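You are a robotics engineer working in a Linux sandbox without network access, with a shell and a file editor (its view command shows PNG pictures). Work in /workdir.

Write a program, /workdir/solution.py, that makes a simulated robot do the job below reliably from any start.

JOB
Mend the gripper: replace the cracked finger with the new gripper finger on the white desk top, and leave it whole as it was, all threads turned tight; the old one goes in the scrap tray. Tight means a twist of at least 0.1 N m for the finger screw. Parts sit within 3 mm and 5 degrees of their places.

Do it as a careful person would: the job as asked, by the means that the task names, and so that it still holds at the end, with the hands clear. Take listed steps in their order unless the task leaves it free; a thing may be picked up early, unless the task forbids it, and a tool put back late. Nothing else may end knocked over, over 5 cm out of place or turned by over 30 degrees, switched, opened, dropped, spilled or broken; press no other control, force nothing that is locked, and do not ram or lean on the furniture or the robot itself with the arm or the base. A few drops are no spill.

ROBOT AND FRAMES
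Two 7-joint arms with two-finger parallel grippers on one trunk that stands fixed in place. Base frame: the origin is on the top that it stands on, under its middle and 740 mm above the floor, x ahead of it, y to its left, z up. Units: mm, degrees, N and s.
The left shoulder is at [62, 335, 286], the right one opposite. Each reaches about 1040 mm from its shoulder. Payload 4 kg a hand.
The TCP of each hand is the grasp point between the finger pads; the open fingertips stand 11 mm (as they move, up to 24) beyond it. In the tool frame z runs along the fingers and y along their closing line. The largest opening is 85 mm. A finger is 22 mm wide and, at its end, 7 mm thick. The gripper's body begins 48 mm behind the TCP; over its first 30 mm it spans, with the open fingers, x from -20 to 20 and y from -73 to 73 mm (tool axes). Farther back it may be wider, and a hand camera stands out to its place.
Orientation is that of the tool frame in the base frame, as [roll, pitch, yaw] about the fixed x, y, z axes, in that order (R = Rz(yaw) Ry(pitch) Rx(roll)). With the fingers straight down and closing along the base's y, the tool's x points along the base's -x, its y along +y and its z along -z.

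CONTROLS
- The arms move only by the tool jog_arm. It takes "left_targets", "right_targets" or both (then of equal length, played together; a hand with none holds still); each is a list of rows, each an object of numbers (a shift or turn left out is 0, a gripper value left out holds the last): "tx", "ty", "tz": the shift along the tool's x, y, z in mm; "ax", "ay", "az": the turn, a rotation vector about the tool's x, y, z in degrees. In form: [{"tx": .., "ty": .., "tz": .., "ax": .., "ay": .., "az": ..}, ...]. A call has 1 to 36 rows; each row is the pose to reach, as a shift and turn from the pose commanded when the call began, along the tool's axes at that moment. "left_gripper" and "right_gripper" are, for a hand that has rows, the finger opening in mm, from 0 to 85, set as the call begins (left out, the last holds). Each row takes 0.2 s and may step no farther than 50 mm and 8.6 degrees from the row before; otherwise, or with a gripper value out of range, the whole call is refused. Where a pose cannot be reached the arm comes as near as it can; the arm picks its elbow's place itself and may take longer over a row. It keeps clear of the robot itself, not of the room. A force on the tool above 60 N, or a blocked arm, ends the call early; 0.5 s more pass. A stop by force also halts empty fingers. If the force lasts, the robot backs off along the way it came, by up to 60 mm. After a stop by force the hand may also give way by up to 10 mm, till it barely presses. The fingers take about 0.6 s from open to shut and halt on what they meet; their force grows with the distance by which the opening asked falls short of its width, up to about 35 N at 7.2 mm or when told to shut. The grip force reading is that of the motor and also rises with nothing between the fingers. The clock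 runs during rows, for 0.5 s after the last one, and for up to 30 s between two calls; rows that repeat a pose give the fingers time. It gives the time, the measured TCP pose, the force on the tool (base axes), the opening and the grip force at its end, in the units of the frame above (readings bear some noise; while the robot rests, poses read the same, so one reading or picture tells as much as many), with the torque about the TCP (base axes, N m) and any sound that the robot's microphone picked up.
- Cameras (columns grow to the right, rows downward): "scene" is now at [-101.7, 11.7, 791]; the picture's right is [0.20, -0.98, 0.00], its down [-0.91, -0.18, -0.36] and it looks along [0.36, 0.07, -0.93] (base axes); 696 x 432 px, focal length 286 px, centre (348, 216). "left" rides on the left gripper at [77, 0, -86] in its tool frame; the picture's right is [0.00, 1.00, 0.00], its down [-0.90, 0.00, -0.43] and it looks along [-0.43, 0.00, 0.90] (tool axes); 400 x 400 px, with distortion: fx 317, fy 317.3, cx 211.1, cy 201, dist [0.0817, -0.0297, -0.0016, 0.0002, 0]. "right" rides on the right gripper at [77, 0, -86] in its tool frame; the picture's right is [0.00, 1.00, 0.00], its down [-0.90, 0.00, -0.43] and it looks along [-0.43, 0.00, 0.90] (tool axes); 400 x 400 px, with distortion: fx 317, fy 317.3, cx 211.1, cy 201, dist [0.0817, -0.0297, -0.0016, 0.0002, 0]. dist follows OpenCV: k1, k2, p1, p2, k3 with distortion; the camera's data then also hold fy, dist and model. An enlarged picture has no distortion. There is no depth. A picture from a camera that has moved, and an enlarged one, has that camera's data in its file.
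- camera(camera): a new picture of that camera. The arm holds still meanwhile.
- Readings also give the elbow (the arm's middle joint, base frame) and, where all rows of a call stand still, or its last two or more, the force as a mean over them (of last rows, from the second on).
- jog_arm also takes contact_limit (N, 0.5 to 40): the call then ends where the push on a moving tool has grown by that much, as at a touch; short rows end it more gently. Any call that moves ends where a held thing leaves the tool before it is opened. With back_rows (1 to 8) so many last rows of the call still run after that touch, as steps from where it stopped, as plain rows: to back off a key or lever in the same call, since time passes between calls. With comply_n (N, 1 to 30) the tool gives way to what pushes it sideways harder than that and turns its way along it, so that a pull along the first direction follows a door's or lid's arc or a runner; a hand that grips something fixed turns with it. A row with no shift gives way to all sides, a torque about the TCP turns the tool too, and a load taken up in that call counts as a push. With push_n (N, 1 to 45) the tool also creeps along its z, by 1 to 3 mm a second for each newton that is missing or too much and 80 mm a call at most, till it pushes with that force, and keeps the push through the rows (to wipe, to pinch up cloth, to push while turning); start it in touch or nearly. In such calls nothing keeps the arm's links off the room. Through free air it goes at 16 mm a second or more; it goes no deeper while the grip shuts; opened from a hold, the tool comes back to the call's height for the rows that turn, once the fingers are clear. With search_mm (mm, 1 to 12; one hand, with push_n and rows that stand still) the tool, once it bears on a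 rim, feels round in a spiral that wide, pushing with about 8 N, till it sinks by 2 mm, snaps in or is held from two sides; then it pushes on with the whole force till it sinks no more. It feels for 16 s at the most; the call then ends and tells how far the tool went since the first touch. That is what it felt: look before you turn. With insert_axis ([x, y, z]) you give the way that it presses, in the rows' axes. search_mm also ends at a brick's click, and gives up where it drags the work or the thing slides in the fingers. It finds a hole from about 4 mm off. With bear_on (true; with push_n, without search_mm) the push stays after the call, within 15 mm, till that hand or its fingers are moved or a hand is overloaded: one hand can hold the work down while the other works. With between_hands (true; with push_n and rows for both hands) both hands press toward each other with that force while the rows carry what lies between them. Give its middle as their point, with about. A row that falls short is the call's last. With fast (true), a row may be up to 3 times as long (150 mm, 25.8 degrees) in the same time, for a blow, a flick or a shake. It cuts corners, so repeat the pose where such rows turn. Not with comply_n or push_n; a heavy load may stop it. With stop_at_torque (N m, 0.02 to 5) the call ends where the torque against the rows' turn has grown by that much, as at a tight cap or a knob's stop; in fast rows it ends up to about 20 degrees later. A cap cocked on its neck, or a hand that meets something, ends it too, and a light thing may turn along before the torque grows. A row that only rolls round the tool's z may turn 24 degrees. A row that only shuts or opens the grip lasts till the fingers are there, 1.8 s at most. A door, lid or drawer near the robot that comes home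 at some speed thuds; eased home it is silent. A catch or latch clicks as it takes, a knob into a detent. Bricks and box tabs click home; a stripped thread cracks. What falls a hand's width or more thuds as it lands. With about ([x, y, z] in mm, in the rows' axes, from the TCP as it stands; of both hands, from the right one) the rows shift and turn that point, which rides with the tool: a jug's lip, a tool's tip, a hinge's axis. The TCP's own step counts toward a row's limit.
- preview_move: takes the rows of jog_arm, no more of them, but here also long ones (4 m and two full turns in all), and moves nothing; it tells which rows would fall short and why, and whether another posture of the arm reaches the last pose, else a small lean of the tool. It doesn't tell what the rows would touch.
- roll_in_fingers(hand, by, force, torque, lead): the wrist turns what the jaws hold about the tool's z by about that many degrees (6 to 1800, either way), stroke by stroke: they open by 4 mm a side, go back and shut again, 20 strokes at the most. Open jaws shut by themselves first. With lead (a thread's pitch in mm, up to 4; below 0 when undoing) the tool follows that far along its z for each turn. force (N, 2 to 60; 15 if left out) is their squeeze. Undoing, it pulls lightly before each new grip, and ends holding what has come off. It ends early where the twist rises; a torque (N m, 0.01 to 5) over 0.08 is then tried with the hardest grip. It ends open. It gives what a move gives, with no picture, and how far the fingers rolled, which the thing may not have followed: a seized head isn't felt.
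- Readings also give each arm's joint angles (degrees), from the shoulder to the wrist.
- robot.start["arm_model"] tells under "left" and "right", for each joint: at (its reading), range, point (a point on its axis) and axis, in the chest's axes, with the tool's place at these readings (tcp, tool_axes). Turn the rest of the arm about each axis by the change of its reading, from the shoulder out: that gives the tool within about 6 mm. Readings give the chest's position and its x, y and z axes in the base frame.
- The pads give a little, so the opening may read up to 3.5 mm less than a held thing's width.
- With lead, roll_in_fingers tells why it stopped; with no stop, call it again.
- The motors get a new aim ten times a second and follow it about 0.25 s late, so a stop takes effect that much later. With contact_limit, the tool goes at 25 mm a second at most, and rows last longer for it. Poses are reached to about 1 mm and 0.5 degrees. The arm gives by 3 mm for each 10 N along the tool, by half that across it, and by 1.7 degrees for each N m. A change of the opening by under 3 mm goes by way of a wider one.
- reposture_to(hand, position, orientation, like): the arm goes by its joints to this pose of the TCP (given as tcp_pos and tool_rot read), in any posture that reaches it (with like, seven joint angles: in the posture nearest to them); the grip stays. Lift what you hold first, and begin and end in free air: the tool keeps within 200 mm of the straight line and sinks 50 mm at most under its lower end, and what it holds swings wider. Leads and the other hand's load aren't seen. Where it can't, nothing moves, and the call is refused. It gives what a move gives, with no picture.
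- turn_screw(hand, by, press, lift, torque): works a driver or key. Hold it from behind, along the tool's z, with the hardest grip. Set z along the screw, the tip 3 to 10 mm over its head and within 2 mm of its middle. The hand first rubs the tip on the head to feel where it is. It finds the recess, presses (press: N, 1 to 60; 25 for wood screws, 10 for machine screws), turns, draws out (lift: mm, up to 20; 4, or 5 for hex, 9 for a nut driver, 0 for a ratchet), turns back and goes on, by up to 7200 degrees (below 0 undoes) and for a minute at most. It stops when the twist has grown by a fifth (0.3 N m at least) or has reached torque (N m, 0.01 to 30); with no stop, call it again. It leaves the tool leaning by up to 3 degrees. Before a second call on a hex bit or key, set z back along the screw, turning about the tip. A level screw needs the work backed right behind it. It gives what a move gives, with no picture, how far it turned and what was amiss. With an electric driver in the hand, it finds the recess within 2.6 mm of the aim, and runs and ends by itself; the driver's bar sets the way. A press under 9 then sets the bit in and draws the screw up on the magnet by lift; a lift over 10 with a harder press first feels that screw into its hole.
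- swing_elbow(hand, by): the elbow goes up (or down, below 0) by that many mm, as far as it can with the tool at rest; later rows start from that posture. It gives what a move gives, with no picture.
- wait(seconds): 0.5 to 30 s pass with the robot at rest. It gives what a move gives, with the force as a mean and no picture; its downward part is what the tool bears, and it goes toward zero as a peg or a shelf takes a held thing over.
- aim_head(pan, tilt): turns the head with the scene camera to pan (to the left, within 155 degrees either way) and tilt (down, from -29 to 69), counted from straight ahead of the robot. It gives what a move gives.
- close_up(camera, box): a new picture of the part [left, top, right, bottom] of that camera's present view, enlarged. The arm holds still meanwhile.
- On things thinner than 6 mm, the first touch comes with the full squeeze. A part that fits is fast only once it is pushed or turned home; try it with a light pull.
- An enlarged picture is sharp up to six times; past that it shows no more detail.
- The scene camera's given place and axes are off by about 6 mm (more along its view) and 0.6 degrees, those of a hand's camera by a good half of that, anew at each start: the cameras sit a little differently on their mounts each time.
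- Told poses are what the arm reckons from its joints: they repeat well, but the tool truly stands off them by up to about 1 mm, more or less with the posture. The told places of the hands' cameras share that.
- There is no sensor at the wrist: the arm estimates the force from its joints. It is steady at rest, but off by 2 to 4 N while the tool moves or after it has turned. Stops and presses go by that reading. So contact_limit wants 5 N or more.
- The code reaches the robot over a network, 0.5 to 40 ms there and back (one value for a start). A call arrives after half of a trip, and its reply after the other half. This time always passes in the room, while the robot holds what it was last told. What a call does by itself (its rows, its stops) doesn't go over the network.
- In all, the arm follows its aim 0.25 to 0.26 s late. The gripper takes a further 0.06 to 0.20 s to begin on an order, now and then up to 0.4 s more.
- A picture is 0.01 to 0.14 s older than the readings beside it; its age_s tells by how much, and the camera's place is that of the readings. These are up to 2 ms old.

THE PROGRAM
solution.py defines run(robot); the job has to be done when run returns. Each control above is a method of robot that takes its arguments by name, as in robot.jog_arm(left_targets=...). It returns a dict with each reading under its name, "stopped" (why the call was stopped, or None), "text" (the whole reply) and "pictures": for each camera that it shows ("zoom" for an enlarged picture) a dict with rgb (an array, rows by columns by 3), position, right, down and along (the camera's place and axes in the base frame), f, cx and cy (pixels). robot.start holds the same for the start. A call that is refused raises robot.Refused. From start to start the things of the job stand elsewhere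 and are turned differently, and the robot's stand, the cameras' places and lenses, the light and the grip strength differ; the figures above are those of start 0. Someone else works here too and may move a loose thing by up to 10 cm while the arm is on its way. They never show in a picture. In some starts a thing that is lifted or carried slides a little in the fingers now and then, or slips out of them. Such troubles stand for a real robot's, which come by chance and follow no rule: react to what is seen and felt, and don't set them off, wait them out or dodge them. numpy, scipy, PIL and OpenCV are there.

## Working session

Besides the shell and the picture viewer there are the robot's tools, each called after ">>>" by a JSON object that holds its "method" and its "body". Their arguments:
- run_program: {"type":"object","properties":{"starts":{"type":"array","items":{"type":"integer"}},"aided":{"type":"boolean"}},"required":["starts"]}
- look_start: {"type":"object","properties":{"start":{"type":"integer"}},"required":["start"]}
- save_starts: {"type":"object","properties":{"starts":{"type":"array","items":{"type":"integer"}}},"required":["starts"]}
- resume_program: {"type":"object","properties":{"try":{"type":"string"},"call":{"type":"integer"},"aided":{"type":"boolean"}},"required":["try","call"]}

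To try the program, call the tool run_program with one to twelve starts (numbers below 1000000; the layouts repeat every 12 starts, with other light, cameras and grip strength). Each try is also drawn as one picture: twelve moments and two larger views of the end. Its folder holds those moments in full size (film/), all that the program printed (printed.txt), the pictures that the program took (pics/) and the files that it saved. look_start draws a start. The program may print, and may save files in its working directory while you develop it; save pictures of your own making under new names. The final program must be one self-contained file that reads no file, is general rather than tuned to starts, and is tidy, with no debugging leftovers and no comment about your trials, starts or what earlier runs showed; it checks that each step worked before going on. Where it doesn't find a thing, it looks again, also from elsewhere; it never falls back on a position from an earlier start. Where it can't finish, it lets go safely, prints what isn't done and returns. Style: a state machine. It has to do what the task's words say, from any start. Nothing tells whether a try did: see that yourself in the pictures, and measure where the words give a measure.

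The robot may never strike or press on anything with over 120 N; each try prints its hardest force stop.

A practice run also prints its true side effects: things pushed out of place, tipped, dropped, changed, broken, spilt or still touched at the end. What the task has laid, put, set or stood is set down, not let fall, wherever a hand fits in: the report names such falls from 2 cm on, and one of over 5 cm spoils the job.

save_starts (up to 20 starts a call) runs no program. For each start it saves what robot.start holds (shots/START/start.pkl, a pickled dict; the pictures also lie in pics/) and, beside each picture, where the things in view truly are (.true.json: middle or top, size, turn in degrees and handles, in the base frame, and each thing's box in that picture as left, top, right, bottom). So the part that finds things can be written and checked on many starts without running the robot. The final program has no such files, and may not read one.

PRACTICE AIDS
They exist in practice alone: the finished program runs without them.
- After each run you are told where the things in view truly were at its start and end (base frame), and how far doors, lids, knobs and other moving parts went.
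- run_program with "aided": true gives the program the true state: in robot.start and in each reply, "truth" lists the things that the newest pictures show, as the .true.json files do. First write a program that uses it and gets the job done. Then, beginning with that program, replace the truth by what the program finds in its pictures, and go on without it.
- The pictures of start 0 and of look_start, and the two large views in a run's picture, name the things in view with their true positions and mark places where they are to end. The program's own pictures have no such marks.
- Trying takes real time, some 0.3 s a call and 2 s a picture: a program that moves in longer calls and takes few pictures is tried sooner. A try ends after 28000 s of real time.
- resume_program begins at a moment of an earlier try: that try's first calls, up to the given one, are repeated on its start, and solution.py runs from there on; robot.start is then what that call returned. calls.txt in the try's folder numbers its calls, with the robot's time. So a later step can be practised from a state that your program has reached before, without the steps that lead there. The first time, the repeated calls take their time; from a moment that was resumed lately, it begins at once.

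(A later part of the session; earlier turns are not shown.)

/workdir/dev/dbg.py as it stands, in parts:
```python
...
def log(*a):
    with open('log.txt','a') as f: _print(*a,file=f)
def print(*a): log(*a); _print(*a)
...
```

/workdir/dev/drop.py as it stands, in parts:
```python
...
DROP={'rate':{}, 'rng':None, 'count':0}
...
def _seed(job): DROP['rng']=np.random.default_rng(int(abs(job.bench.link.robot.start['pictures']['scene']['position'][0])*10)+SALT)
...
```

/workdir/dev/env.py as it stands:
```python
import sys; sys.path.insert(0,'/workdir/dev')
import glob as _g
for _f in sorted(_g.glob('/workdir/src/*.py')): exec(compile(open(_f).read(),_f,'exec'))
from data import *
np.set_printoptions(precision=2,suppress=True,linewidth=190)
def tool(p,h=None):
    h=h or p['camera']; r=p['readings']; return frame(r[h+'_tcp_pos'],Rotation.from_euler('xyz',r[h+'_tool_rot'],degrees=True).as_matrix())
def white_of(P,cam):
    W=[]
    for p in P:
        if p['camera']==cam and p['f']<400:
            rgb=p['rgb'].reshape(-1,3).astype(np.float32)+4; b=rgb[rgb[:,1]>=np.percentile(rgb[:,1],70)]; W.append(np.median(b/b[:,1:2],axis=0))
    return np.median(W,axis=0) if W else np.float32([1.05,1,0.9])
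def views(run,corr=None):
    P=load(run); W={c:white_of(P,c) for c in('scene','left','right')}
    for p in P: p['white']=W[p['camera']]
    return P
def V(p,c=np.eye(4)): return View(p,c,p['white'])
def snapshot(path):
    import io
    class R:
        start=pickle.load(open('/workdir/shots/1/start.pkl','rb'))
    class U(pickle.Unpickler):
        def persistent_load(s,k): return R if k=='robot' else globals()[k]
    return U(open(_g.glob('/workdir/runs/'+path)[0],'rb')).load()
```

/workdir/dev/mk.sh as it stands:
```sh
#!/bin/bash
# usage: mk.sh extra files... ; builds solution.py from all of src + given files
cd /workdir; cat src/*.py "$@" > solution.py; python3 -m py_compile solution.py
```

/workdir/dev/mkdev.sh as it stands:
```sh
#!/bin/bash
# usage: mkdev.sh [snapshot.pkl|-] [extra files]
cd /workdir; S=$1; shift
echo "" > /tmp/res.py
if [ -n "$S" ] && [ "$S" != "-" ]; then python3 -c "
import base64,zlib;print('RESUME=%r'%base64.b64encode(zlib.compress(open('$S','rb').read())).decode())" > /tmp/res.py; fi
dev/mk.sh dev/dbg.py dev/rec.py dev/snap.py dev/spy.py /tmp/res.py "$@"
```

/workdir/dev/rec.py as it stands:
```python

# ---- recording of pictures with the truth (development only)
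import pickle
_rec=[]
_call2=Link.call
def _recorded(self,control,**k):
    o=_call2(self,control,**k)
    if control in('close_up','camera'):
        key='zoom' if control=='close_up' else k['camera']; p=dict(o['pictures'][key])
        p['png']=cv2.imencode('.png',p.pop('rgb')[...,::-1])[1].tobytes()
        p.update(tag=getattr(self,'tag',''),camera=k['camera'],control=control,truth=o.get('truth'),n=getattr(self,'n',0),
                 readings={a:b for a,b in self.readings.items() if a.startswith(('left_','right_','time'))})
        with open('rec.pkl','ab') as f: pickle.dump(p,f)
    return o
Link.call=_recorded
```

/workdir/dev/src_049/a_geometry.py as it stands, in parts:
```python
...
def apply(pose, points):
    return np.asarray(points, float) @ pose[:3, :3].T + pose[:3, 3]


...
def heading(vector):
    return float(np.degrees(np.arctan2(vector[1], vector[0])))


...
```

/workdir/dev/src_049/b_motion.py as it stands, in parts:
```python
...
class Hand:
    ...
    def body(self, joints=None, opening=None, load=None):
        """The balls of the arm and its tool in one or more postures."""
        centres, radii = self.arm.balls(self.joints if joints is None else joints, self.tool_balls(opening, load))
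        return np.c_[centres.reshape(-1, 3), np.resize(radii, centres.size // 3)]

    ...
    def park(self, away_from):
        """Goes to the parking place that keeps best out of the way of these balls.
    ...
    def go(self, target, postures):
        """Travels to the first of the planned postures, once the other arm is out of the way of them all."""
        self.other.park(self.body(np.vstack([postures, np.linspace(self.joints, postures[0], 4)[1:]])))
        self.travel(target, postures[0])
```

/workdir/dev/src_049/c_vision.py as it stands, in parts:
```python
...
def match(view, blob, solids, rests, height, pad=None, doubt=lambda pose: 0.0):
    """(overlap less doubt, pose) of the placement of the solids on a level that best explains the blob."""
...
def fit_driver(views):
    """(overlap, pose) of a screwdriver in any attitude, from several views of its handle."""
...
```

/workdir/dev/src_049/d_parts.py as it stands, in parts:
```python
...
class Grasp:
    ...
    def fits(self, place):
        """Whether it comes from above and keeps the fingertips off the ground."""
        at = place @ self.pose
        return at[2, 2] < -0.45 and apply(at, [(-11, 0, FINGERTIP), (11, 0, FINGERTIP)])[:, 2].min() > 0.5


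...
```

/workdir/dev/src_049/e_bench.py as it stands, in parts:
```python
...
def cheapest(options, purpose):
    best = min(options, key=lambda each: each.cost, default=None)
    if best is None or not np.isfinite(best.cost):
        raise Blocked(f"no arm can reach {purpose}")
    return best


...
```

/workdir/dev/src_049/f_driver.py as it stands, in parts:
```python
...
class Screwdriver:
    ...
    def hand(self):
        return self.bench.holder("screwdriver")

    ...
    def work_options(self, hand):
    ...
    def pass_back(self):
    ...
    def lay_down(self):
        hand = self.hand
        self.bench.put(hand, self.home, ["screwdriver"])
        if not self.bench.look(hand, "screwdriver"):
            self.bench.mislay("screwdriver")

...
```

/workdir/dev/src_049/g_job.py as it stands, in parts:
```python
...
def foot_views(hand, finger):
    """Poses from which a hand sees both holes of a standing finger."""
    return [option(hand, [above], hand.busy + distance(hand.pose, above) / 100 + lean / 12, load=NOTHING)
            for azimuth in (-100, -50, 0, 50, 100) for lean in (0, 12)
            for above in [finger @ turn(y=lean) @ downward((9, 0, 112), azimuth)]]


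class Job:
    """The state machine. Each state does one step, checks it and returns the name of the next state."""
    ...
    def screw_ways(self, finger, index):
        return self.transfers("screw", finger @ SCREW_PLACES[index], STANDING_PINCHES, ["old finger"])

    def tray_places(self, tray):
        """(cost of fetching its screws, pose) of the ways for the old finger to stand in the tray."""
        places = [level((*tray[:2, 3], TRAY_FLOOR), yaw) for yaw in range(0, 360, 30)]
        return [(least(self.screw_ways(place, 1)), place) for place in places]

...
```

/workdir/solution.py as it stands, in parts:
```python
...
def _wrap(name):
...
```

```bash
cd /workdir; cat > dev/x3.py <<'E'

def PATCH(job):
    _seed(job); DROP['rate']={'screwdriver':1.0}
    def undo(self):
        b=self.bench; hand=self.driver.hand; other=hand.other
        self.visits.clear()
        if DROP['count']>=3 or b.link.readings['time_s']>560:
            DROP['rate']={}; self.driver.pass_back(); self.driver.lay_down(); print('ASTRAY',self.driver.astray); return 'done'
        best=cheapest(self.driver.work_options(hand),'x'); hand.go(best.poses[0],best.joints)
        if not b.seats.get(other) is None:
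            way=cheapest([w for _,p in self.tray_places(b.places['tray']) for w in self.screw_ways(p,1) if w.hand is other] or foot_views(other,b.places['seat']),'x')
            hand.park(other.body(np.vstack([way.joints,cheapest(foot_views(other,b.places['seat']),'x').joints])))
        hand.go(best.poses[0],best.joints)
        return 'pass_driver_back'
    Job.undo_screws=undo; _wrap('undo_screws')
E
dev/mkdev.sh - dev/drop.py dev/x3.py
```

```text
(no output)
```

>>> {"method": "run_program", "body": {"starts": [48,50,63,64,68,55], "aided": true}}

```text
start 48: the program ran to its end; ended at 375 s after 233 calls; force stops 0; side effects: none; picture: runs/051_start48/film.png
truly, at the start (base frame, mm): gripper finger middle [174.0, -121.0, 35.0], turned 86.0 degrees; gripper finger middle [110.0, -29.0, 109.0], turned -90.0 degrees; cracked finger middle [110.0, 69.0, 109.0], turned 90.0 degrees; scrap tray top [45.0, -176.0, 4.0], turned 39.0 degrees; screw holder middle [247.0, 50.0, 7.0], turned 54.0 degrees
truly, at the end (base frame, mm): gripper finger middle [174.0, -121.0, 35.0], turned 86.0 degrees; gripper finger middle [110.0, -29.0, 109.0], turned -90.0 degrees; finger screw middle [110.0, -27.0, 77.0], turned 90.0 degrees; finger screw middle [110.0, -49.0, 77.0], turned 90.0 degrees; finger screw middle [110.0, 67.0, 77.0], turned 90.0 degrees; finger screw middle [110.0, 89.0, 77.0], turned 90.0 degrees; cracked finger middle [110.0, 69.0, 109.0], turned 90.0 degrees; scrap tray top [45.0, -176.0, 4.0], turned 39.0 degrees
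12
pick_driver: the left hand shut to 20 mm and has not got the screwdriver
== recover call 118 t 228 cpu 13
== find_lost call 118 t 228 cpu 13
FIT 0.85 [198.12 182.77  13.04] [ 0.93 -0.36  0.1 ]
FOUND screwdriver [198.1 182.8  13. ] yaw -21.3 tilt 6 z [-0.1   0.04  0.99] truth [([195.0, 175.0, 13.0], 164.0, 79)]
== pick_driver call 130 t 239 cpu 14
pick_driver: the left hand shut to 20 mm and has not got the screwdriver
== recover call 137 t 251 cpu 16
== find_lost call 137 t 251 cpu 16
FIT 0.86 [198.53 183.69  12.36] [ 0.91 -0.39  0.11]
FOUND screwdriver [198.5 183.7  12.4] yaw -23.2 tilt 7 z [-0.11  0.05  0.99] truth [([196.0, 178.0, 13.0], 161.0, 79)]
== pick_driver call 149 t 262 cpu 17
pick_driver: the left hand shut to 20 mm and has not got the screwdriver
== recover call 156 t 274 cpu 18
== find_lost call 156 t 274 cpu 18
FIT 0.86 [199.03 184.46  12.67] [ 0.9  -0.43  0.11]
FOUND screwdriver [199.  184.5  12.7] yaw -25.3 tilt 6 z [-0.1   0.05  0.99] truth [([196.0, 179.0, 13.0], 159.0, 79)]
== pick_driver call 168 t 286 cpu 20
pick_driver: the left hand shut to 20 mm and has not got the screwdriver
== recover call 175 t 299 cpu 22
== find_lost call 175 t 299 cpu 22
FIT 0.86 [199.22 186.12  12.74] [ 0.88 -0.47  0.09]
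FOUND screwdriver [199.2 186.1  12.7] yaw -28.1 tilt 5 z [-0.08  0.04  1.  ] truth [([197.0, 181.0, 13.0], 156.0, 79)]
== pick_driver call 187 t 310 cpu 24
pick_driver: the left hand shut to 20 mm and has not got the screwdriver
== recover call 194 t 323 cpu 25
== find_lost call 194 t 323 cpu 25
FIT 0.86 [199.93 186.73  12.85] [ 0.87 -0.47  0.11]
FOUND screwdriver [199.9 186.7  12.9] yaw -28.4 tilt 6 z [-0.1   0.05  0.99] truth [([197.0, 181.0, 13.0], 156.0, 79)]
== pick_driver call 206 t 334 cpu 27
pick_driver: the left hand shut to 20 mm and has not got the screwdriver
== recover call 213 t 347 cpu 29
== find_lost call 213 t 347 cpu 29
FIT 0.86 [199.81 185.76  12.52] [ 0.87 -0.48  0.11]
FOUND screwdriver [199.8 185.8  12.5] yaw -28.6 tilt 6 z [-0.1   0.05  0.99] truth [([198.0, 182.0, 13.0], 155.0, 79)]
== pick_driver call 225 t 358 cpu 30
pick_driver: the left hand shut to 20 mm and has not got the screwdriver
== recover call 232 t 371 cpu 32
== give_up call 232 t 371 cpu 32
Not done: undo the screws; put the cracked finger in the scrap tray; fit the new finger; align the new finger; put both screws in the new finger; tighten both screws; check that both screws are tight; check the work; put the screwdriver back.
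end call 233 t 374.9

start 50: the program ran to its end; ended at 321 s after 179 calls; force stops 0; side effects: none; picture: runs/051_start50/film.png
truly, at the start (base frame, mm): gripper finger middle [116.0, -109.0, 35.0], turned -176.0 degrees; gripper finger middle [190.0, -171.0, 109.0], turned 90.0 degrees; cracked finger middle [190.0, -269.0, 109.0], turned -90.0 degrees; scrap tray top [246.0, 14.0, 4.0], turned -85.0 degrees; safety goggles middle [530.0, -660.0, 37.0], turned -105.0 degrees; leaflet middle [485.0, -238.0, 133.0], turned -83.0 degrees; scrap tray middle [246.0, 14.0, 14.0], turned -85.0 degrees; cross screwdriver middle [189.0, -438.0, 15.0], turned -2.0 degrees
truly, at the end (base frame, mm): gripper finger middle [116.0, -109.0, 35.0], turned -176.0 degrees; gripper finger middle [190.0, -171.0, 109.0], turned 90.0 degrees; finger screw middle [190.0, -173.0, 77.0], turned -90.0 degrees; finger screw middle [190.0, -151.0, 77.0], turned -90.0 degrees; finger screw middle [190.0, -267.0, 77.0], turned -90.0 degrees; finger screw middle [190.0, -289.0, 77.0], turned -90.0 degrees; cracked finger middle [190.0, -269.0, 109.0], turned -90.0 degrees; scrap tray top [246.0, 17.0, 4.0], turned -85.0 degrees; leaflet middle [485.0, -238.0, 133.0], turned -83.0 degrees
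1.0, 8.0], 96.0, 173)]
== pick_driver call 69 t 123 cpu 8
pick_driver: the right hand shut to 0 mm and has not got the screwdriver
== recover call 76 t 136 cpu 9
== find_lost call 76 t 136 cpu 9
FIT 0.79 [ 269.52 -161.68   32.41] [ 0.12 -0.98 -0.16]
FOUND screwdriver [ 269.5 -161.7   32.4] yaw -82.7 tilt 9 z [ 0.02 -0.16  0.99] truth [([268.0, -161.0, 8.0], 96.0, 157)]
== pick_driver call 88 t 158 cpu 11
GOT screwdriver right DRIVER_GRASPS[2] op 25.2 at [ 269.5 -161.7   32.4] yaw -82.7 tilt 9 stopover False
== pass_driver call 96 t 176 cpu 12
pass_driver: the screwdriver's handle does not enter the jaws
== recover call 104 t 189 cpu 12
== pass_driver call 104 t 189 cpu 12
pass_driver: the screwdriver's handle does not enter the jaws
== recover call 111 t 201 cpu 13
== pass_driver call 111 t 201 cpu 13
pass_driver: the left hand was stopped: stopped in row 1 (right hand): the arm was blocked; the commanded pose is now the measured one
== recover call 116 t 211 cpu 13
== pass_driver call 116 t 211 cpu 13
pass_driver: the left hand was stopped: stopped in row 1 (right hand): the arm was blocked; the commanded pose is now the measured one
== recover call 121 t 221 cpu 13
== pass_driver call 121 t 221 cpu 13
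pass_driver: the screwdriver's handle does not enter the jaws
== recover call 128 t 233 cpu 14
== pass_driver call 128 t 233 cpu 14
pass_driver: the screwdriver's handle does not enter the jaws
== recover call 135 t 244 cpu 14
== pass_driver call 135 t 244 cpu 14
pass_driver: the screwdriver's handle does not enter the jaws
== recover call 142 t 256 cpu 14
== pass_driver call 142 t 256 cpu 14
pass_driver: the screwdriver's handle does not enter the jaws
== recover call 149 t 268 cpu 15
== give_up call 149 t 268 cpu 15
== lay_driver call 149 t 268 cpu 15
lay_driver: the screwdriver's handle does not enter the jaws
== recover call 156 t 279 cpu 15
== give_up call 156 t 279 cpu 15
== lay_driver call 156 t 279 cpu 15
lay_driver: the screwdriver's handle does not enter the jaws
== recover call 163 t 291 cpu 16
== give_up call 163 t 291 cpu 16
== lay_driver call 163 t 291 cpu 16
lay_driver: the screwdriver's handle does not enter the jaws
== recover call 170 t 302 cpu 16
== give_up call 170 t 302 cpu 16
Not done: undo the screws; put the cracked finger in the scrap tray; fit the new finger; align the new finger; put both screws in the new finger; tighten both screws; check that both screws are tight; check the work; put the screwdriver back.
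end call 179 t 321.2

start 63: the program ran to its end; ended at 605 s after 329 calls; force stops 0; side effects: none; picture: runs/051_start63/film.png
truly, at the start (base frame, mm): gripper finger middle [309.0, -158.0, 35.0], turned -145.0 degrees; gripper finger middle [190.0, -171.0, 109.0], turned 90.0 degrees; cracked finger middle [190.0, -269.0, 109.0], turned -90.0 degrees; scrap tray top [211.0, 25.0, 4.0], turned 62.0 degrees; safety goggles middle [530.0, -660.0, 37.0], turned -105.0 degrees; leaflet middle [512.0, -175.0, 133.0], turned -81.0 degrees
truly, at the end (base frame, mm): gripper finger middle [309.0, -158.0, 35.0], turned -145.0 degrees; gripper finger middle [190.0, -171.0, 109.0], turned 90.0 degrees; cracked finger middle [190.0, -269.0, 109.0], turned -90.0 degrees; scrap tray top [211.0, 26.0, 4.0], turned 62.0 degrees; cross screwdriver middle [108.0, -441.0, 13.0], turned -17.0 degrees; screw holder middle [76.0, -143.0, 7.0], turned -81.0 degrees; safety goggles middle [530.0, -660.0, 37.0], turned -105.0 degrees; leaflet middle [512.0, -175.0, 133.0], turned -81.0 degrees
ver call 287 t 523 cpu 167
== undo_screws call 287 t 523 cpu 167
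undo_screws: no arm can reach x
== recover call 288 t 525 cpu 168
== undo_screws call 288 t 525 cpu 168
undo_screws: no arm can reach x
== recover call 289 t 526 cpu 169
== undo_screws call 289 t 526 cpu 169
undo_screws: no arm can reach x
== recover call 290 t 528 cpu 170
== undo_screws call 290 t 528 cpu 170
undo_screws: no arm can reach x
== recover call 291 t 530 cpu 171
== undo_screws call 291 t 530 cpu 171
undo_screws: no arm can reach x
== recover call 292 t 532 cpu 172
== undo_screws call 292 t 532 cpu 172
undo_screws: no arm can reach x
== recover call 293 t 533 cpu 173
== undo_screws call 293 t 533 cpu 173
undo_screws: no arm can reach x
== recover call 294 t 535 cpu 175
== undo_screws call 294 t 535 cpu 175
undo_screws: no arm can reach x
== recover call 295 t 537 cpu 176
== undo_screws call 295 t 537 cpu 176
undo_screws: no arm can reach x
== recover call 296 t 539 cpu 177
== undo_screws call 296 t 539 cpu 177
undo_screws: no arm can reach x
== recover call 297 t 541 cpu 178
== undo_screws call 297 t 541 cpu 178
undo_screws: no arm can reach x
== recover call 298 t 543 cpu 179
== undo_screws call 298 t 543 cpu 179
undo_screws: no arm can reach x
== recover call 299 t 545 cpu 180
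== undo_screws call 299 t 545 cpu 180
undo_screws: no arm can reach x
== recover call 300 t 546 cpu 181
== undo_screws call 300 t 546 cpu 181
undo_screws: no arm can reach x
== recover call 301 t 548 cpu 182
== undo_screws call 301 t 548 cpu 182
undo_screws: no arm can reach x
== recover call 302 t 550 cpu 184
== undo_screws call 302 t 550 cpu 184
undo_screws: no arm can reach x
== recover call 303 t 552 cpu 185
== undo_screws call 303 t 552 cpu 185
undo_screws: no arm can reach x
== recover call 304 t 554 cpu 186
== undo_screws call 304 t 554 cpu 186
undo_screws: no arm can reach x
== recover call 305 t 556 cpu 187
== undo_screws call 305 t 556 cpu 187
undo_screws: no arm can reach x
== recover call 306 t 558 cpu 188
== undo_screws call 306 t 558 cpu 188
undo_screws: no arm can reach x
== recover call 307 t 559 cpu 189
== undo_screws call 307 t 559 cpu 189
undo_screws: no arm can reach x
== recover call 308 t 561 cpu 190
== undo_screws call 308 t 561 cpu 190
ASTRAY False
Not done: undo the screws; put the cracked finger in the scrap tray; fit the new finger; align the new finger; put both screws in the new finger; tighten both screws; check that both screws are tight; check the work.
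end call 329 t 605.4

start 64: the program ran to its end; ended at 313 s after 131 calls; force stops 0; side effects: gr driver is still touched; picture: runs/051_start64/film.png
truly, at the start (base frame, mm): gripper finger middle [113.0, 12.0, 35.0], turned -32.0 degrees; gripper finger middle [190.0, -71.0, 109.0], turned 90.0 degrees; cracked finger middle [190.0, -169.0, 109.0], turned -90.0 degrees; scrap tray top [238.0, 148.0, 4.0], turned -106.0 degrees; leaflet middle [470.0, -38.0, 133.0], turned -80.0 degrees; safety goggles middle [530.0, -560.0, 37.0], turned -105.0 degrees; cross screwdriver middle [261.0, -330.0, 15.0], turned -7.0 degrees; leaflet middle [841.0, -120.0, 133.0], turned 90.0 degrees; scrap tray middle [238.0, 148.0, 14.0], turned -106.0 degrees
truly, at the end (base frame, mm): gripper finger middle [78.0, 15.0, 35.0], turned -28.0 degrees; gripper finger middle [190.0, -71.0, 109.0], turned 90.0 degrees; finger screw middle [190.0, -73.0, 77.0], turned -90.0 degrees; finger screw middle [190.0, -51.0, 77.0], turned -90.0 degrees; finger screw middle [190.0, -167.0, 77.0], turned -90.0 degrees; finger screw middle [190.0, -189.0, 77.0], turned -90.0 degrees; cracked finger middle [190.0, -169.0, 109.0], turned -90.0 degrees; scrap tray top [238.0, 148.0, 4.0], turned -106.0 degrees; leaflet middle [470.0, -38.0, 133.0], turned -80.0 degrees
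driver [ 152.8 -307.2   18. ] yaw -8.4 tilt 3 z [ 0.05 -0.01  1.  ] truth [([261.0, -330.0, 15.0], -7.0, 0)]
== calibrate call 12 t 20 cpu 4
CAL right [ 190.5 -168.5   74. ] yaw -90.4 tilt 0 [ 0.63  0.49 -4.37  0.04  0.01 -0.06]
CAL left [ 189.7 -169.3   74. ] yaw -89.7 tilt 0 [ 1.35 -2.2   3.83  0.46  0.09 -0.21]
== pick_driver call 37 t 80 cpu 6
GOT screwdriver left DRIVER_GRASPS[0] op 27.1 at [ 157.6 -317.2   17.7] yaw -7.5 tilt 3 stopover False
== pass_driver call 49 t 103 cpu 8
   REFUSED reposture_to reposture_to was refused: it found no way there; nothing moved
== undo_screws call 60 t 131 cpu 8
== pass_driver_back call 65 t 152 cpu 9
== lay_driver call 74 t 172 cpu 9
== pick_driver call 84 t 194 cpu 10
GOT screwdriver left DRIVER_GRASPS[0] op 27.1 at [ 155.4 -314.4   17.7] yaw -8.0 tilt 3 stopover False
== pass_driver call 95 t 208 cpu 11
== undo_screws call 106 t 237 cpu 11
== pass_driver_back call 111 t 257 cpu 12
DROP screwdriver at [201.2 -18.6 285.2]
pass_driver_back: the screwdriver has slipped out of the fingers
== recover call 115 t 265 cpu 12
== find_lost call 116 t 266 cpu 12
FIT 0.71 [ 25.37 -89.02  14.5 ] [ 0.4   0.92 -0.02]
FOUND screwdriver [ 25.4 -88.9  17.7] yaw 66.3 tilt 3 z [0.02 0.05 1.  ] truth [([68.0, 6.0, 12.0], 65.0, 119)]
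== pick_driver call 129 t 289 cpu 14
pick_driver: no arm can reach the screwdriver
== recover call 129 t 289 cpu 17
== pick_driver call 129 t 289 cpu 17
pick_driver: no arm can reach the screwdriver
== recover call 129 t 289 cpu 19
== pick_driver call 129 t 289 cpu 19
pick_driver: no arm can reach the screwdriver
== recover call 129 t 289 cpu 21
== pick_driver call 129 t 289 cpu 21
pick_driver: no arm can reach the screwdriver
== recover call 129 t 289 cpu 23
== pick_driver call 129 t 289 cpu 23
pick_driver: no arm can reach the screwdriver
== recover call 129 t 289 cpu 25
== pick_driver call 129 t 289 cpu 25
pick_driver: no arm can reach the screwdriver
== recover call 129 t 289 cpu 27
== pick_driver call 129 t 289 cpu 27
pick_driver: no arm can reach the screwdriver
== recover call 129 t 289 cpu 29
== pick_driver call 129 t 289 cpu 29
pick_driver: no arm can reach the screwdriver
== recover call 129 t 289 cpu 31
== give_up call 129 t 289 cpu 31
Not done: undo the screws; put the cracked finger in the scrap tray; fit the new finger; align the new finger; put both screws in the new finger; tighten both screws; check that both screws are tight; check the work; put the screwdriver back.
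end call 130 t 313.3

start 68: the program ran to its end; ended at 396 s after 196 calls; force stops 0; side effects: none; picture: runs/051_start68/film.png
truly, at the start (base frame, mm): gripper finger middle [530.0, -203.0, 35.0], turned 33.0 degrees; gripper finger middle [410.0, 71.0, 109.0], turned -90.0 degrees; finger screw middle [410.0, 167.0, 77.0], turned 90.0 degrees; finger screw middle [410.0, 189.0, 77.0], turned 90.0 degrees; cracked finger middle [410.0, 169.0, 109.0], turned 90.0 degrees; scrap tray top [370.0, -132.0, 4.0], turned 91.0 degrees; scrap tray middle [370.0, -132.0, 14.0], turned 91.0 degrees; cross screwdriver middle [408.0, 358.0, 15.0], turned -173.0 degrees; leaflet middle [189.0, 39.0, 133.0], turned 87.0 degrees; screw holder middle [564.0, 54.0, 7.0], turned 64.0 degrees
truly, at the end (base frame, mm): gripper finger middle [530.0, -203.0, 35.0], turned 33.0 degrees; gripper finger middle [410.0, 71.0, 109.0], turned -90.0 degrees; finger screw middle [410.0, 167.0, 77.0], turned 90.0 degrees; finger screw middle [410.0, 189.0, 77.0], turned 90.0 degrees; cracked finger middle [410.0, 169.0, 109.0], turned 90.0 degrees; scrap tray top [369.0, -132.0, 4.0], turned 91.0 degrees; cross screwdriver middle [411.0, 358.0, 13.0], turned -170.0 degrees; screw holder middle [559.0, 55.0, 7.0], turned 57.0 degrees; safety goggles middle [70.0, 560.0, 37.0], turned 75.0 degrees; leaflet middle [182.0, 39.0, 133.0], turned 85.0 degrees
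left DRIVER_GRASPS[11] op 27.5 at [513.4 370.5  18.1] yaw -173.7 tilt 3 stopover False
== pass_driver call 48 t 96 cpu 6
== undo_screws call 58 t 122 cpu 6
DROP screwdriver at [378.5  28.3 385.6]
undo_screws: the screwdriver has slipped out of the fingers
== recover call 62 t 134 cpu 6
== find_lost call 63 t 135 cpu 6
FIT 0.90 [576.73 144.39  12.72] [-0.64 -0.76  0.09]
FOUND screwdriver [576.7 144.4  12.7] yaw -129.9 tilt 5 z [0.06 0.07 1.  ] truth [([509.0, 60.0, 16.0], -128.0, 43)]
== pick_driver call 75 t 153 cpu 8
GOT screwdriver left DRIVER_GRASPS[0] op 27.2 at [576.7 144.4  12.7] yaw -129.9 tilt 5 stopover False
== pass_driver call 83 t 165 cpu 9
DROP screwdriver at [361.7  87.5 325.8]
pass_driver: the screwdriver has slipped out of the fingers
== recover call 87 t 177 cpu 10
== find_lost call 88 t 178 cpu 10
FIT 0.87 [334.52  45.57  15.54] [ 0.24 -0.97 -0.05]
FOUND screwdriver [334.5  45.5  17.7] yaw -76.2 tilt 3 z [ 0.01 -0.05  1.  ] truth [([335.0, 46.0, 15.0], 101.0, 61)]
== pick_driver call 101 t 197 cpu 11
GOT screwdriver right DRIVER_GRASPS[22] op 26.5 at [355.2 -58.8  17.7] yaw 102.5 tilt 3 stopover False
== pass_driver call 115 t 231 cpu 22
DROP screwdriver at [335.1 -29.9 238.9]
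pass_driver: the screwdriver has slipped out of the fingers
== recover call 119 t 240 cpu 22
== find_lost call 120 t 241 cpu 22
FIT 0.89 [327.36  43.99   9.28] [ 0.34 -0.89  0.32]
FOUND screwdriver [327.4  44.    9.3] yaw -69.1 tilt 18 z [-0.11  0.3   0.95] truth [([360.0, -53.0, 28.0], -72.0, 115)]
== pick_driver call 133 t 260 cpu 24
GOT screwdriver left DRIVER_GRASPS[2] op 23.1 at [327.4  44.    9.3] yaw -69.1 tilt 18 stopover False
== pass_driver call 142 t 282 cpu 25
DROP screwdriver at [358.5 -17.5 168.8]
pass_driver: the screwdriver has slipped out of the fingers
== recover call 145 t 287 cpu 26
== find_lost call 146 t 288 cpu 26
FIT 0.81 [ 314.14 -230.02   47.06] [ 0.81  0.54 -0.23]
FOUND screwdriver [ 314.1 -230.    47.1] yaw 33.6 tilt 13 z [0.19 0.13 0.97] truth [([403.0, -170.0, 31.0], 34.0, 166)]
== pick_driver call 158 t 312 cpu 28
GOT screwdriver left DRIVER_GRASPS[0] op 27.5 at [ 314.1 -230.    47.1] yaw 33.6 tilt 13 stopover False
== pass_driver call 167 t 334 cpu 30
== undo_screws call 177 t 354 cpu 31
ASTRAY False
Not done: undo the screws; put the cracked finger in the scrap tray; fit the new finger; align the new finger; put both screws in the new finger; tighten both screws; check that both screws are tight; check the work.
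end call 196 t 396.3

start 55: the program ran to its end; ended at 437 s after 194 calls; force stops 0; side effects: none; picture: runs/051_start55/film.png
truly, at the start (base frame, mm): gripper finger middle [83.0, 78.0, 35.0], turned -1.0 degrees; gripper finger middle [140.0, -21.0, 109.0], turned 90.0 degrees; cracked finger middle [140.0, -119.0, 109.0], turned -90.0 degrees; scrap tray top [208.0, 186.0, 4.0], turned -101.0 degrees; leaflet middle [442.0, -60.0, 133.0], turned -80.0 degrees; scrap tray middle [208.0, 186.0, 14.0], turned -101.0 degrees; safety goggles middle [480.0, -510.0, 37.0], turned -105.0 degrees; tape measure middle [710.0, 390.0, 33.0], turned 115.0 degrees
truly, at the end (base frame, mm): gripper finger middle [83.0, 78.0, 35.0], turned -1.0 degrees; gripper finger middle [140.0, -21.0, 109.0], turned 90.0 degrees; finger screw middle [140.0, -23.0, 77.0], turned -90.0 degrees; finger screw middle [140.0, -117.0, 77.0], turned -90.0 degrees; finger screw middle [140.0, -139.0, 77.0], turned -90.0 degrees; cracked finger middle [140.0, -119.0, 109.0], turned -90.0 degrees; scrap tray top [208.0, 186.0, 4.0], turned -101.0 degrees; cross screwdriver middle [89.0, -234.0, 15.0], turned 6.0 degrees; screw holder middle [12.0, -115.0, 7.0], turned -110.0 degrees; leaflet middle [446.0, -61.0, 133.0], turned -80.0 degrees; scrap tray middle [208.0, 186.0, 14.0], turned -101.0 degrees
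D new finger [86.  77.2  0. ] yaw -1.9 tilt 0 z [0. 0. 1.] truth [([83.0, 78.0, 35.0], -1.0, 0)]
FOUND screwdriver [ -12.5 -220.5   17.8] yaw 1.9 tilt 3 z [0.05 0.   1.  ] truth []
== calibrate call 12 t 20 cpu 3
CAL right [ 139.9 -118.3   74. ] yaw -90.3 tilt 0 [-0.46 -0.86 -7.32  0.03  0.11  0.06]
CAL left [ 140.4 -120.5   74. ] yaw -89.9 tilt 0 [ 2.01  2.83  2.01 -0.2   0.14 -0.04]
== pick_driver call 37 t 80 cpu 6
GOT screwdriver left DRIVER_GRASPS[2] op 26.4 at [ -13.3 -229.    17.7] yaw 3.3 tilt 3 stopover False
== pass_driver call 48 t 102 cpu 7
== undo_screws call 58 t 132 cpu 7
DROP screwdriver at [190.1 -13.7 286.7]
undo_screws: the screwdriver has slipped out of the fingers
== recover call 62 t 144 cpu 8
== find_lost call 63 t 145 cpu 8
FIT 0.89 [348.65 -50.3   13.13] [-0.8   0.59  0.03]
FOUND screwdriver [348.6 -50.2  17.7] yaw 143.5 tilt 3 z [-0.04  0.03  1.  ] truth [([263.0, 14.0, 15.0], 142.0, 22)]
== pick_driver call 75 t 163 cpu 9
GOT screwdriver left DRIVER_GRASPS[0] op 27.5 at [346.8 -49.7  17.7] yaw 143.9 tilt 3 stopover False
== pass_driver call 86 t 188 cpu 11
== undo_screws call 96 t 218 cpu 11
DROP screwdriver at [ 218.  -178.9  357.1]
undo_screws: the screwdriver has slipped out of the fingers
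== recover call 102 t 237 cpu 12
== find_lost call 103 t 238 cpu 12
FIT 0.87 [329.45  10.29  13.47] [-0.42 -0.91  0.04]
FOUND screwdriver [329.4  10.2  17.7] yaw -114.9 tilt 3 z [-0.02 -0.05  1.  ] truth [([287.0, -89.0, 8.0], -112.0, 157)]
== pick_driver call 115 t 258 cpu 13
GOT screwdriver left DRIVER_GRASPS[0] op 27.2 at [327.1   5.8  17.7] yaw -113.4 tilt 3 stopover False
== pass_driver call 126 t 276 cpu 14
== undo_screws call 135 t 302 cpu 15
DROP screwdriver at [ 264.4 -271.7  400.6]
undo_screws: the screwdriver has slipped out of the fingers
== recover call 142 t 327 cpu 16
== find_lost call 143 t 328 cpu 16
FIT 0.88 [323.58 -73.34  14.3 ] [-0.16 -0.99 -0.01]
FOUND screwdriver [323.6 -73.5  17.7] yaw -99.1 tilt 3 z [-0.01 -0.05  1.  ] truth [([310.0, -181.0, 11.0], -96.0, 115)]
== pick_driver call 155 t 348 cpu 18
GOT screwdriver left DRIVER_GRASPS[0] op 27.5 at [323.5 -78.2  17.7] yaw -98.6 tilt 3 stopover False
== pass_driver call 166 t 365 cpu 19
== undo_screws call 175 t 390 cpu 20
ASTRAY False
Not done: undo the screws; put the cracked finger in the scrap tray; fit the new finger; align the new finger; put both screws in the new finger; tighten both screws; check that both screws are tight; check the work.
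end call 194 t 437.0
```

```bash
cd /workdir; sed -n 14,50p dev/data.py; grep -h -E "^(DROP|FIT|GOT|FOUND screwdriver)" runs/051_start{48,50,63}/log.txt | cut -c1-170 | head -40
cat > dev/d1.py <<'E'
exec(open('/workdir/dev/env.py').read())
import re
def cases(pattern):
    out=[]
    for f in sorted(_g.glob('/workdir/runs/'+pattern+'/log.txt')):
        run=f.split('/')[-2]; n=0; fits=[]
        for l in open(f):
            m=re.match(r'\s+(\d+) \w+',l)
            if m: n=int(m[1])
            if l.startswith('FIT'): fits.append(n)
        if not fits: continue
        P=views(run); job=snapshot(run+'/'+sorted(x.split('/')[-1] for x in _g.glob('/workdir/runs/'+run+'/snap*'))[-1])
        C={h.name:job.bench.eyes[h].correction for h in job.bench.hands}
        for n in fits:
            ps=[p for p in P if p['n']<=n and p['camera']!='scene' and p['f']<400][-3:]
            T=[t for p in P if abs(p['n']-n)<9 for t in (p['truth'] or []) if 'screwdriver' in t['name']]
            T2=[t for p in ps for t in (p['truth'] or []) if 'screwdriver' in t['name']]
            out.append((run,n,[V(p,C[p['camera']]) for p in ps],(T2 or T or [None])[-1],ps))
    return out
if __name__=='__main__':
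    K=cases('051_*'); print(K[0][3])
    rows=[]
    for run,n,vs,t,ps in K:
        s,pose=fit_driver(vs); print(run,n,round(s,2),apply(pose,(102,0,0)),round(heading(pose[:3,0])),t and (t['centre'],t['yaw'],t.get('tilt')))
    pick=[K[i] for i in (0,1,-8,-9,-10)]
    cv2.imwrite('/workdir/pics/m.png',np.vstack([np.hstack([cv2.resize(p['rgb'][...,::-1],(400,400)) for p in k[4]]) for k in pick[:4]]))
E
python3 dev/d1.py
```

```text
def load(run):
    out=[]
    with open(f'/workdir/runs/{run}/rec.pkl','rb') as f:
        while True:
            try: p=pickle.load(f)
            except EOFError: break
            p['rgb']=np.ascontiguousarray(cv2.imdecode(np.frombuffer(p.pop('png'),np.uint8),1)[...,::-1]); p['run']=run; p['layout']=int(run.split('start')[1])%12; out.append(p)
    return out
def runs(pat='03[56]_*'): return sorted((r.split('/')[-2] for r in glob.glob(f'/workdir/runs/{pat}/rec.pkl')),key=lambda r:(int(r.split('start')[1])%12,r))
def sheet(ims,cols,out='/workdir/pics/m.png',scale=1,labels=None):
    ims=[np.ascontiguousarray(i) if i.ndim==3 else np.dstack([i]*3) for i in ims]
    if scale!=1: ims=[cv2.resize(i,None,fx=scale,fy=scale,interpolation=cv2.INTER_AREA if scale<1 else cv2.INTER_CUBIC) for i in ims]
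    h=max(i.shape[0] for i in ims); w=max(i.shape[1] for i in ims); W=np.zeros((h*((len(ims)+cols-1)//cols),w*cols,3),np.uint8)
    for k,i in enumerate(ims):
        i=i.copy()
        if labels: cv2.putText(i,str(labels[k]),(2,12),0,.4,(0,255,255))
        W[k//cols*h:k//cols*h+i.shape[0],k%cols*w:k%cols*w+i.shape[1]]=i
    cv2.imwrite(out,W[...,::-1])
FOUND screwdriver [298.4 193.9  17.7] yaw 177.0 tilt 3 z [-0.05  0.    1.  ] truth []
GOT screwdriver left DRIVER_GRASPS[30] op 27.2 at [293.8 178.8  17.7] yaw 178.1 tilt 3 stopover False
DROP screwdriver at [210.9 173.7 113.1]
FIT 0.85 [195.34 177.71  12.96] [ 0.98 -0.15  0.09]
FOUND screwdriver [195.3 177.7  13. ] yaw -8.5 tilt 5 z [-0.09  0.01  1.  ] truth [([194.0, 170.0, 13.0], 177.0, 79)]
FIT 0.86 [196.13 178.81  12.65] [ 0.97 -0.24  0.09]
FOUND screwdriver [196.1 178.8  12.7] yaw -14.2 tilt 5 z [-0.09  0.02  1.  ] truth [([195.0, 173.0, 13.0], 170.0, 79)]
FIT 0.85 [198.12 182.77  13.04] [ 0.93 -0.36  0.1 ]
FOUND screwdriver [198.1 182.8  13. ] yaw -21.3 tilt 6 z [-0.1   0.04  0.99] truth [([195.0, 175.0, 13.0], 164.0, 79)]
FIT 0.86 [198.53 183.69  12.36] [ 0.91 -0.39  0.11]
FOUND screwdriver [198.5 183.7  12.4] yaw -23.2 tilt 7 z [-0.11  0.05  0.99] truth [([196.0, 178.0, 13.0], 161.0, 79)]
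FIT 0.86 [199.03 184.46  12.67] [ 0.9  -0.43  0.11]
FOUND screwdriver [199.  184.5  12.7] yaw -25.3 tilt 6 z [-0.1   0.05  0.99] truth [([196.0, 179.0, 13.0], 159.0, 79)]
FIT 0.86 [199.22 186.12  12.74] [ 0.88 -0.47  0.09]
FOUND screwdriver [199.2 186.1  12.7] yaw -28.1 tilt 5 z [-0.08  0.04  1.  ] truth [([197.0, 181.0, 13.0], 156.0, 79)]
FIT 0.86 [199.93 186.73  12.85] [ 0.87 -0.47  0.11]
FOUND screwdriver [199.9 186.7  12.9] yaw -28.4 tilt 6 z [-0.1   0.05  0.99] truth [([197.0, 181.0, 13.0], 156.0, 79)]
FIT 0.86 [199.81 185.76  12.52] [ 0.87 -0.48  0.11]
FOUND screwdriver [199.8 185.8  12.5] yaw -28.6 tilt 6 z [-0.1   0.05  0.99] truth [([198.0, 182.0, 13.0], 155.0, 79)]
FOUND screwdriver [  78.6 -432.9   17.7] yaw -3.6 tilt 3 z [ 0.05 -0.    1.  ] truth []
GOT screwdriver right DRIVER_GRASPS[40] op 27.4 at [  81.3 -433.5   17.7] yaw -2.2 tilt 3 stopover False
DROP screwdriver at [246.4  -3.7 378.9]
FIT 0.87 [ 278.31 -265.25   12.52] [-0.08  0.98  0.19]
FOUND screwdriver [ 278.3 -265.2   12.5] yaw 94.6 tilt 11 z [ 0.02 -0.19  0.98] truth [([271.0, -161.0, 8.0], 96.0, 173)]
FIT 0.79 [ 269.52 -161.68   32.41] [ 0.12 -0.98 -0.16]
FOUND screwdriver [ 269.5 -161.7   32.4] yaw -82.7 tilt 9 z [ 0.02 -0.16  0.99] truth [([268.0, -161.0, 8.0], 96.0, 157)]
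GOT screwdriver right DRIVER_GRASPS[2] op 25.2 at [ 269.5 -161.7   32.4] yaw -82.7 tilt 9 stopover False
FOUND screwdriver [  16.1 -398.8   17.7] yaw -27.0 tilt 3 z [ 0.05 -0.02  1.  ] truth []
GOT screwdriver right DRIVER_GRASPS[44] op 28.0 at [  13.9 -403.6   17.7] yaw -24.0 tilt 3 stopover False
DROP screwdriver at [170.6 -28.7 257.6]
FIT 0.86 [244.57  70.58   9.09] [-0.39 -0.86  0.32]
FOUND screwdriver [244.6  70.6   9.1] yaw -114.2 tilt 19 z [0.13 0.29 0.95] truth [([207.0, -26.0, 29.0], -110.0, 80)]
GOT screwdriver right DRIVER_GRASPS[1] op 22.7 at [244.6  70.6   9.1] yaw -114.2 tilt 19 stopover False
DROP screwdriver at [210.1  -3.1 169.8]
FIT 0.86 [272.36  57.93   9.39] [-0.65 -0.7   0.3 ]
FOUND screwdriver [272.4  57.9   9.4] yaw -132.8 tilt 17 z [0.2  0.22 0.96] truth [([204.0, -21.0, 24.0], -131.0, 158)]
GOT screwdriver right DRIVER_GRASPS[24] op 21.6 at [272.4  57.9   9.4] yaw -132.8 tilt 17 stopover False
FIT 0.85 [274.62  57.34   9.66] [-0.62 -0.73  0.28]
FOUND screwdriver [274.6  57.3   9.7] yaw -130.2 tilt 16 z [0.18 0.21 0.96] truth [([209.0, -24.0, 24.0], -129.0, 170)]
GOT screwdriver right DRIVER_GRASPS[24] op 24.9 at [274.6  57.3   9.7] yaw -130.2 tilt 16 stopover False
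{'name': 'cross screwdriver', 'centre': [194.0, 170.0, 13.0], 'size': [204.0, 34.0, 31.0], 'yaw': 177.0, 'tilt': 79, 'foot_top_z': [-12.0, 38.0], 'handles': [[251.0, 167.0, 16.0]]}
051_start48 92 0.85 [295.78 162.68  22.51] -9 ([194.0, 170.0, 13.0], 177.0, 79)
051_start48 111 0.86 [294.59 153.91  22.04] -14 ([195.0, 173.0, 13.0], 170.0, 79)
051_start48 130 0.85 [292.65 145.92  23.6 ] -21 ([195.0, 175.0, 13.0], 164.0, 79)
051_start48 149 0.86 [291.66 143.76  24.08] -23 ([196.0, 178.0, 13.0], 161.0, 79)
051_start48 168 0.86 [290.68 141.1   23.8 ] -25 ([196.0, 179.0, 13.0], 159.0, 79)
051_start48 187 0.86 [288.8  138.24  22.05] -28 ([197.0, 181.0, 13.0], 156.0, 79)
051_start48 206 0.86 [289.12 138.59  24.26] -28 ([197.0, 181.0, 13.0], 156.0, 79)
051_start48 225 0.86 [288.78 137.23  24.01] -29 ([198.0, 182.0, 13.0], 155.0, 79)
051_start50 69 0.87 [ 270.29 -165.39   31.71] 95 ([271.0, -161.0, 8.0], 96.0, 173)
051_start50 88 0.79 [ 281.94 -260.86   16.81] -83 ([268.0, -161.0, 8.0], 96.0, 157)
051_start55 75 0.89 [266.69  10.34  15.97] 144 ([263.0, 14.0, 15.0], 142.0, 22)
051_start55 115 0.88 [286.79 -82.17  16.05] -115 ([287.0, -89.0, 8.0], -112.0, 157)
051_start55 155 0.88 [ 307.52 -174.07   13.67] -99 ([310.0, -181.0, 11.0], -96.0, 115)
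051_start63 70 0.86 [204.66 -17.34  42.39] -115 ([207.0, -26.0, 29.0], -110.0, 80)
051_start63 94 0.86 [206.17 -13.55  39.6 ] -133 ([204.0, -21.0, 24.0], -131.0, 158)
051_start63 114 0.85 [211.42 -17.42  38.31] -130 ([209.0, -24.0, 24.0], -129.0, 170)
051_start64 129 0.71 [67.44  3.69 12.25] 65 ([68.0, 6.0, 12.0], 65.0, 119)
051_start68 75 0.9 [511.53  66.65  20.87] -130 ([509.0, 60.0, 16.0], -128.0, 43)
051_start68 101 0.87 [358.78 -53.4   10.83] -76 ([335.0, 46.0, 15.0], 101.0, 61)
051_start68 133 0.89 [361.66 -46.62  41.28] -69 ([360.0, -53.0, 28.0], -72.0, 115)
051_start68 158 0.81 [ 396.86 -174.98   24.  ] 34 ([403.0, -170.0, 31.0], 34.0, 166)
```

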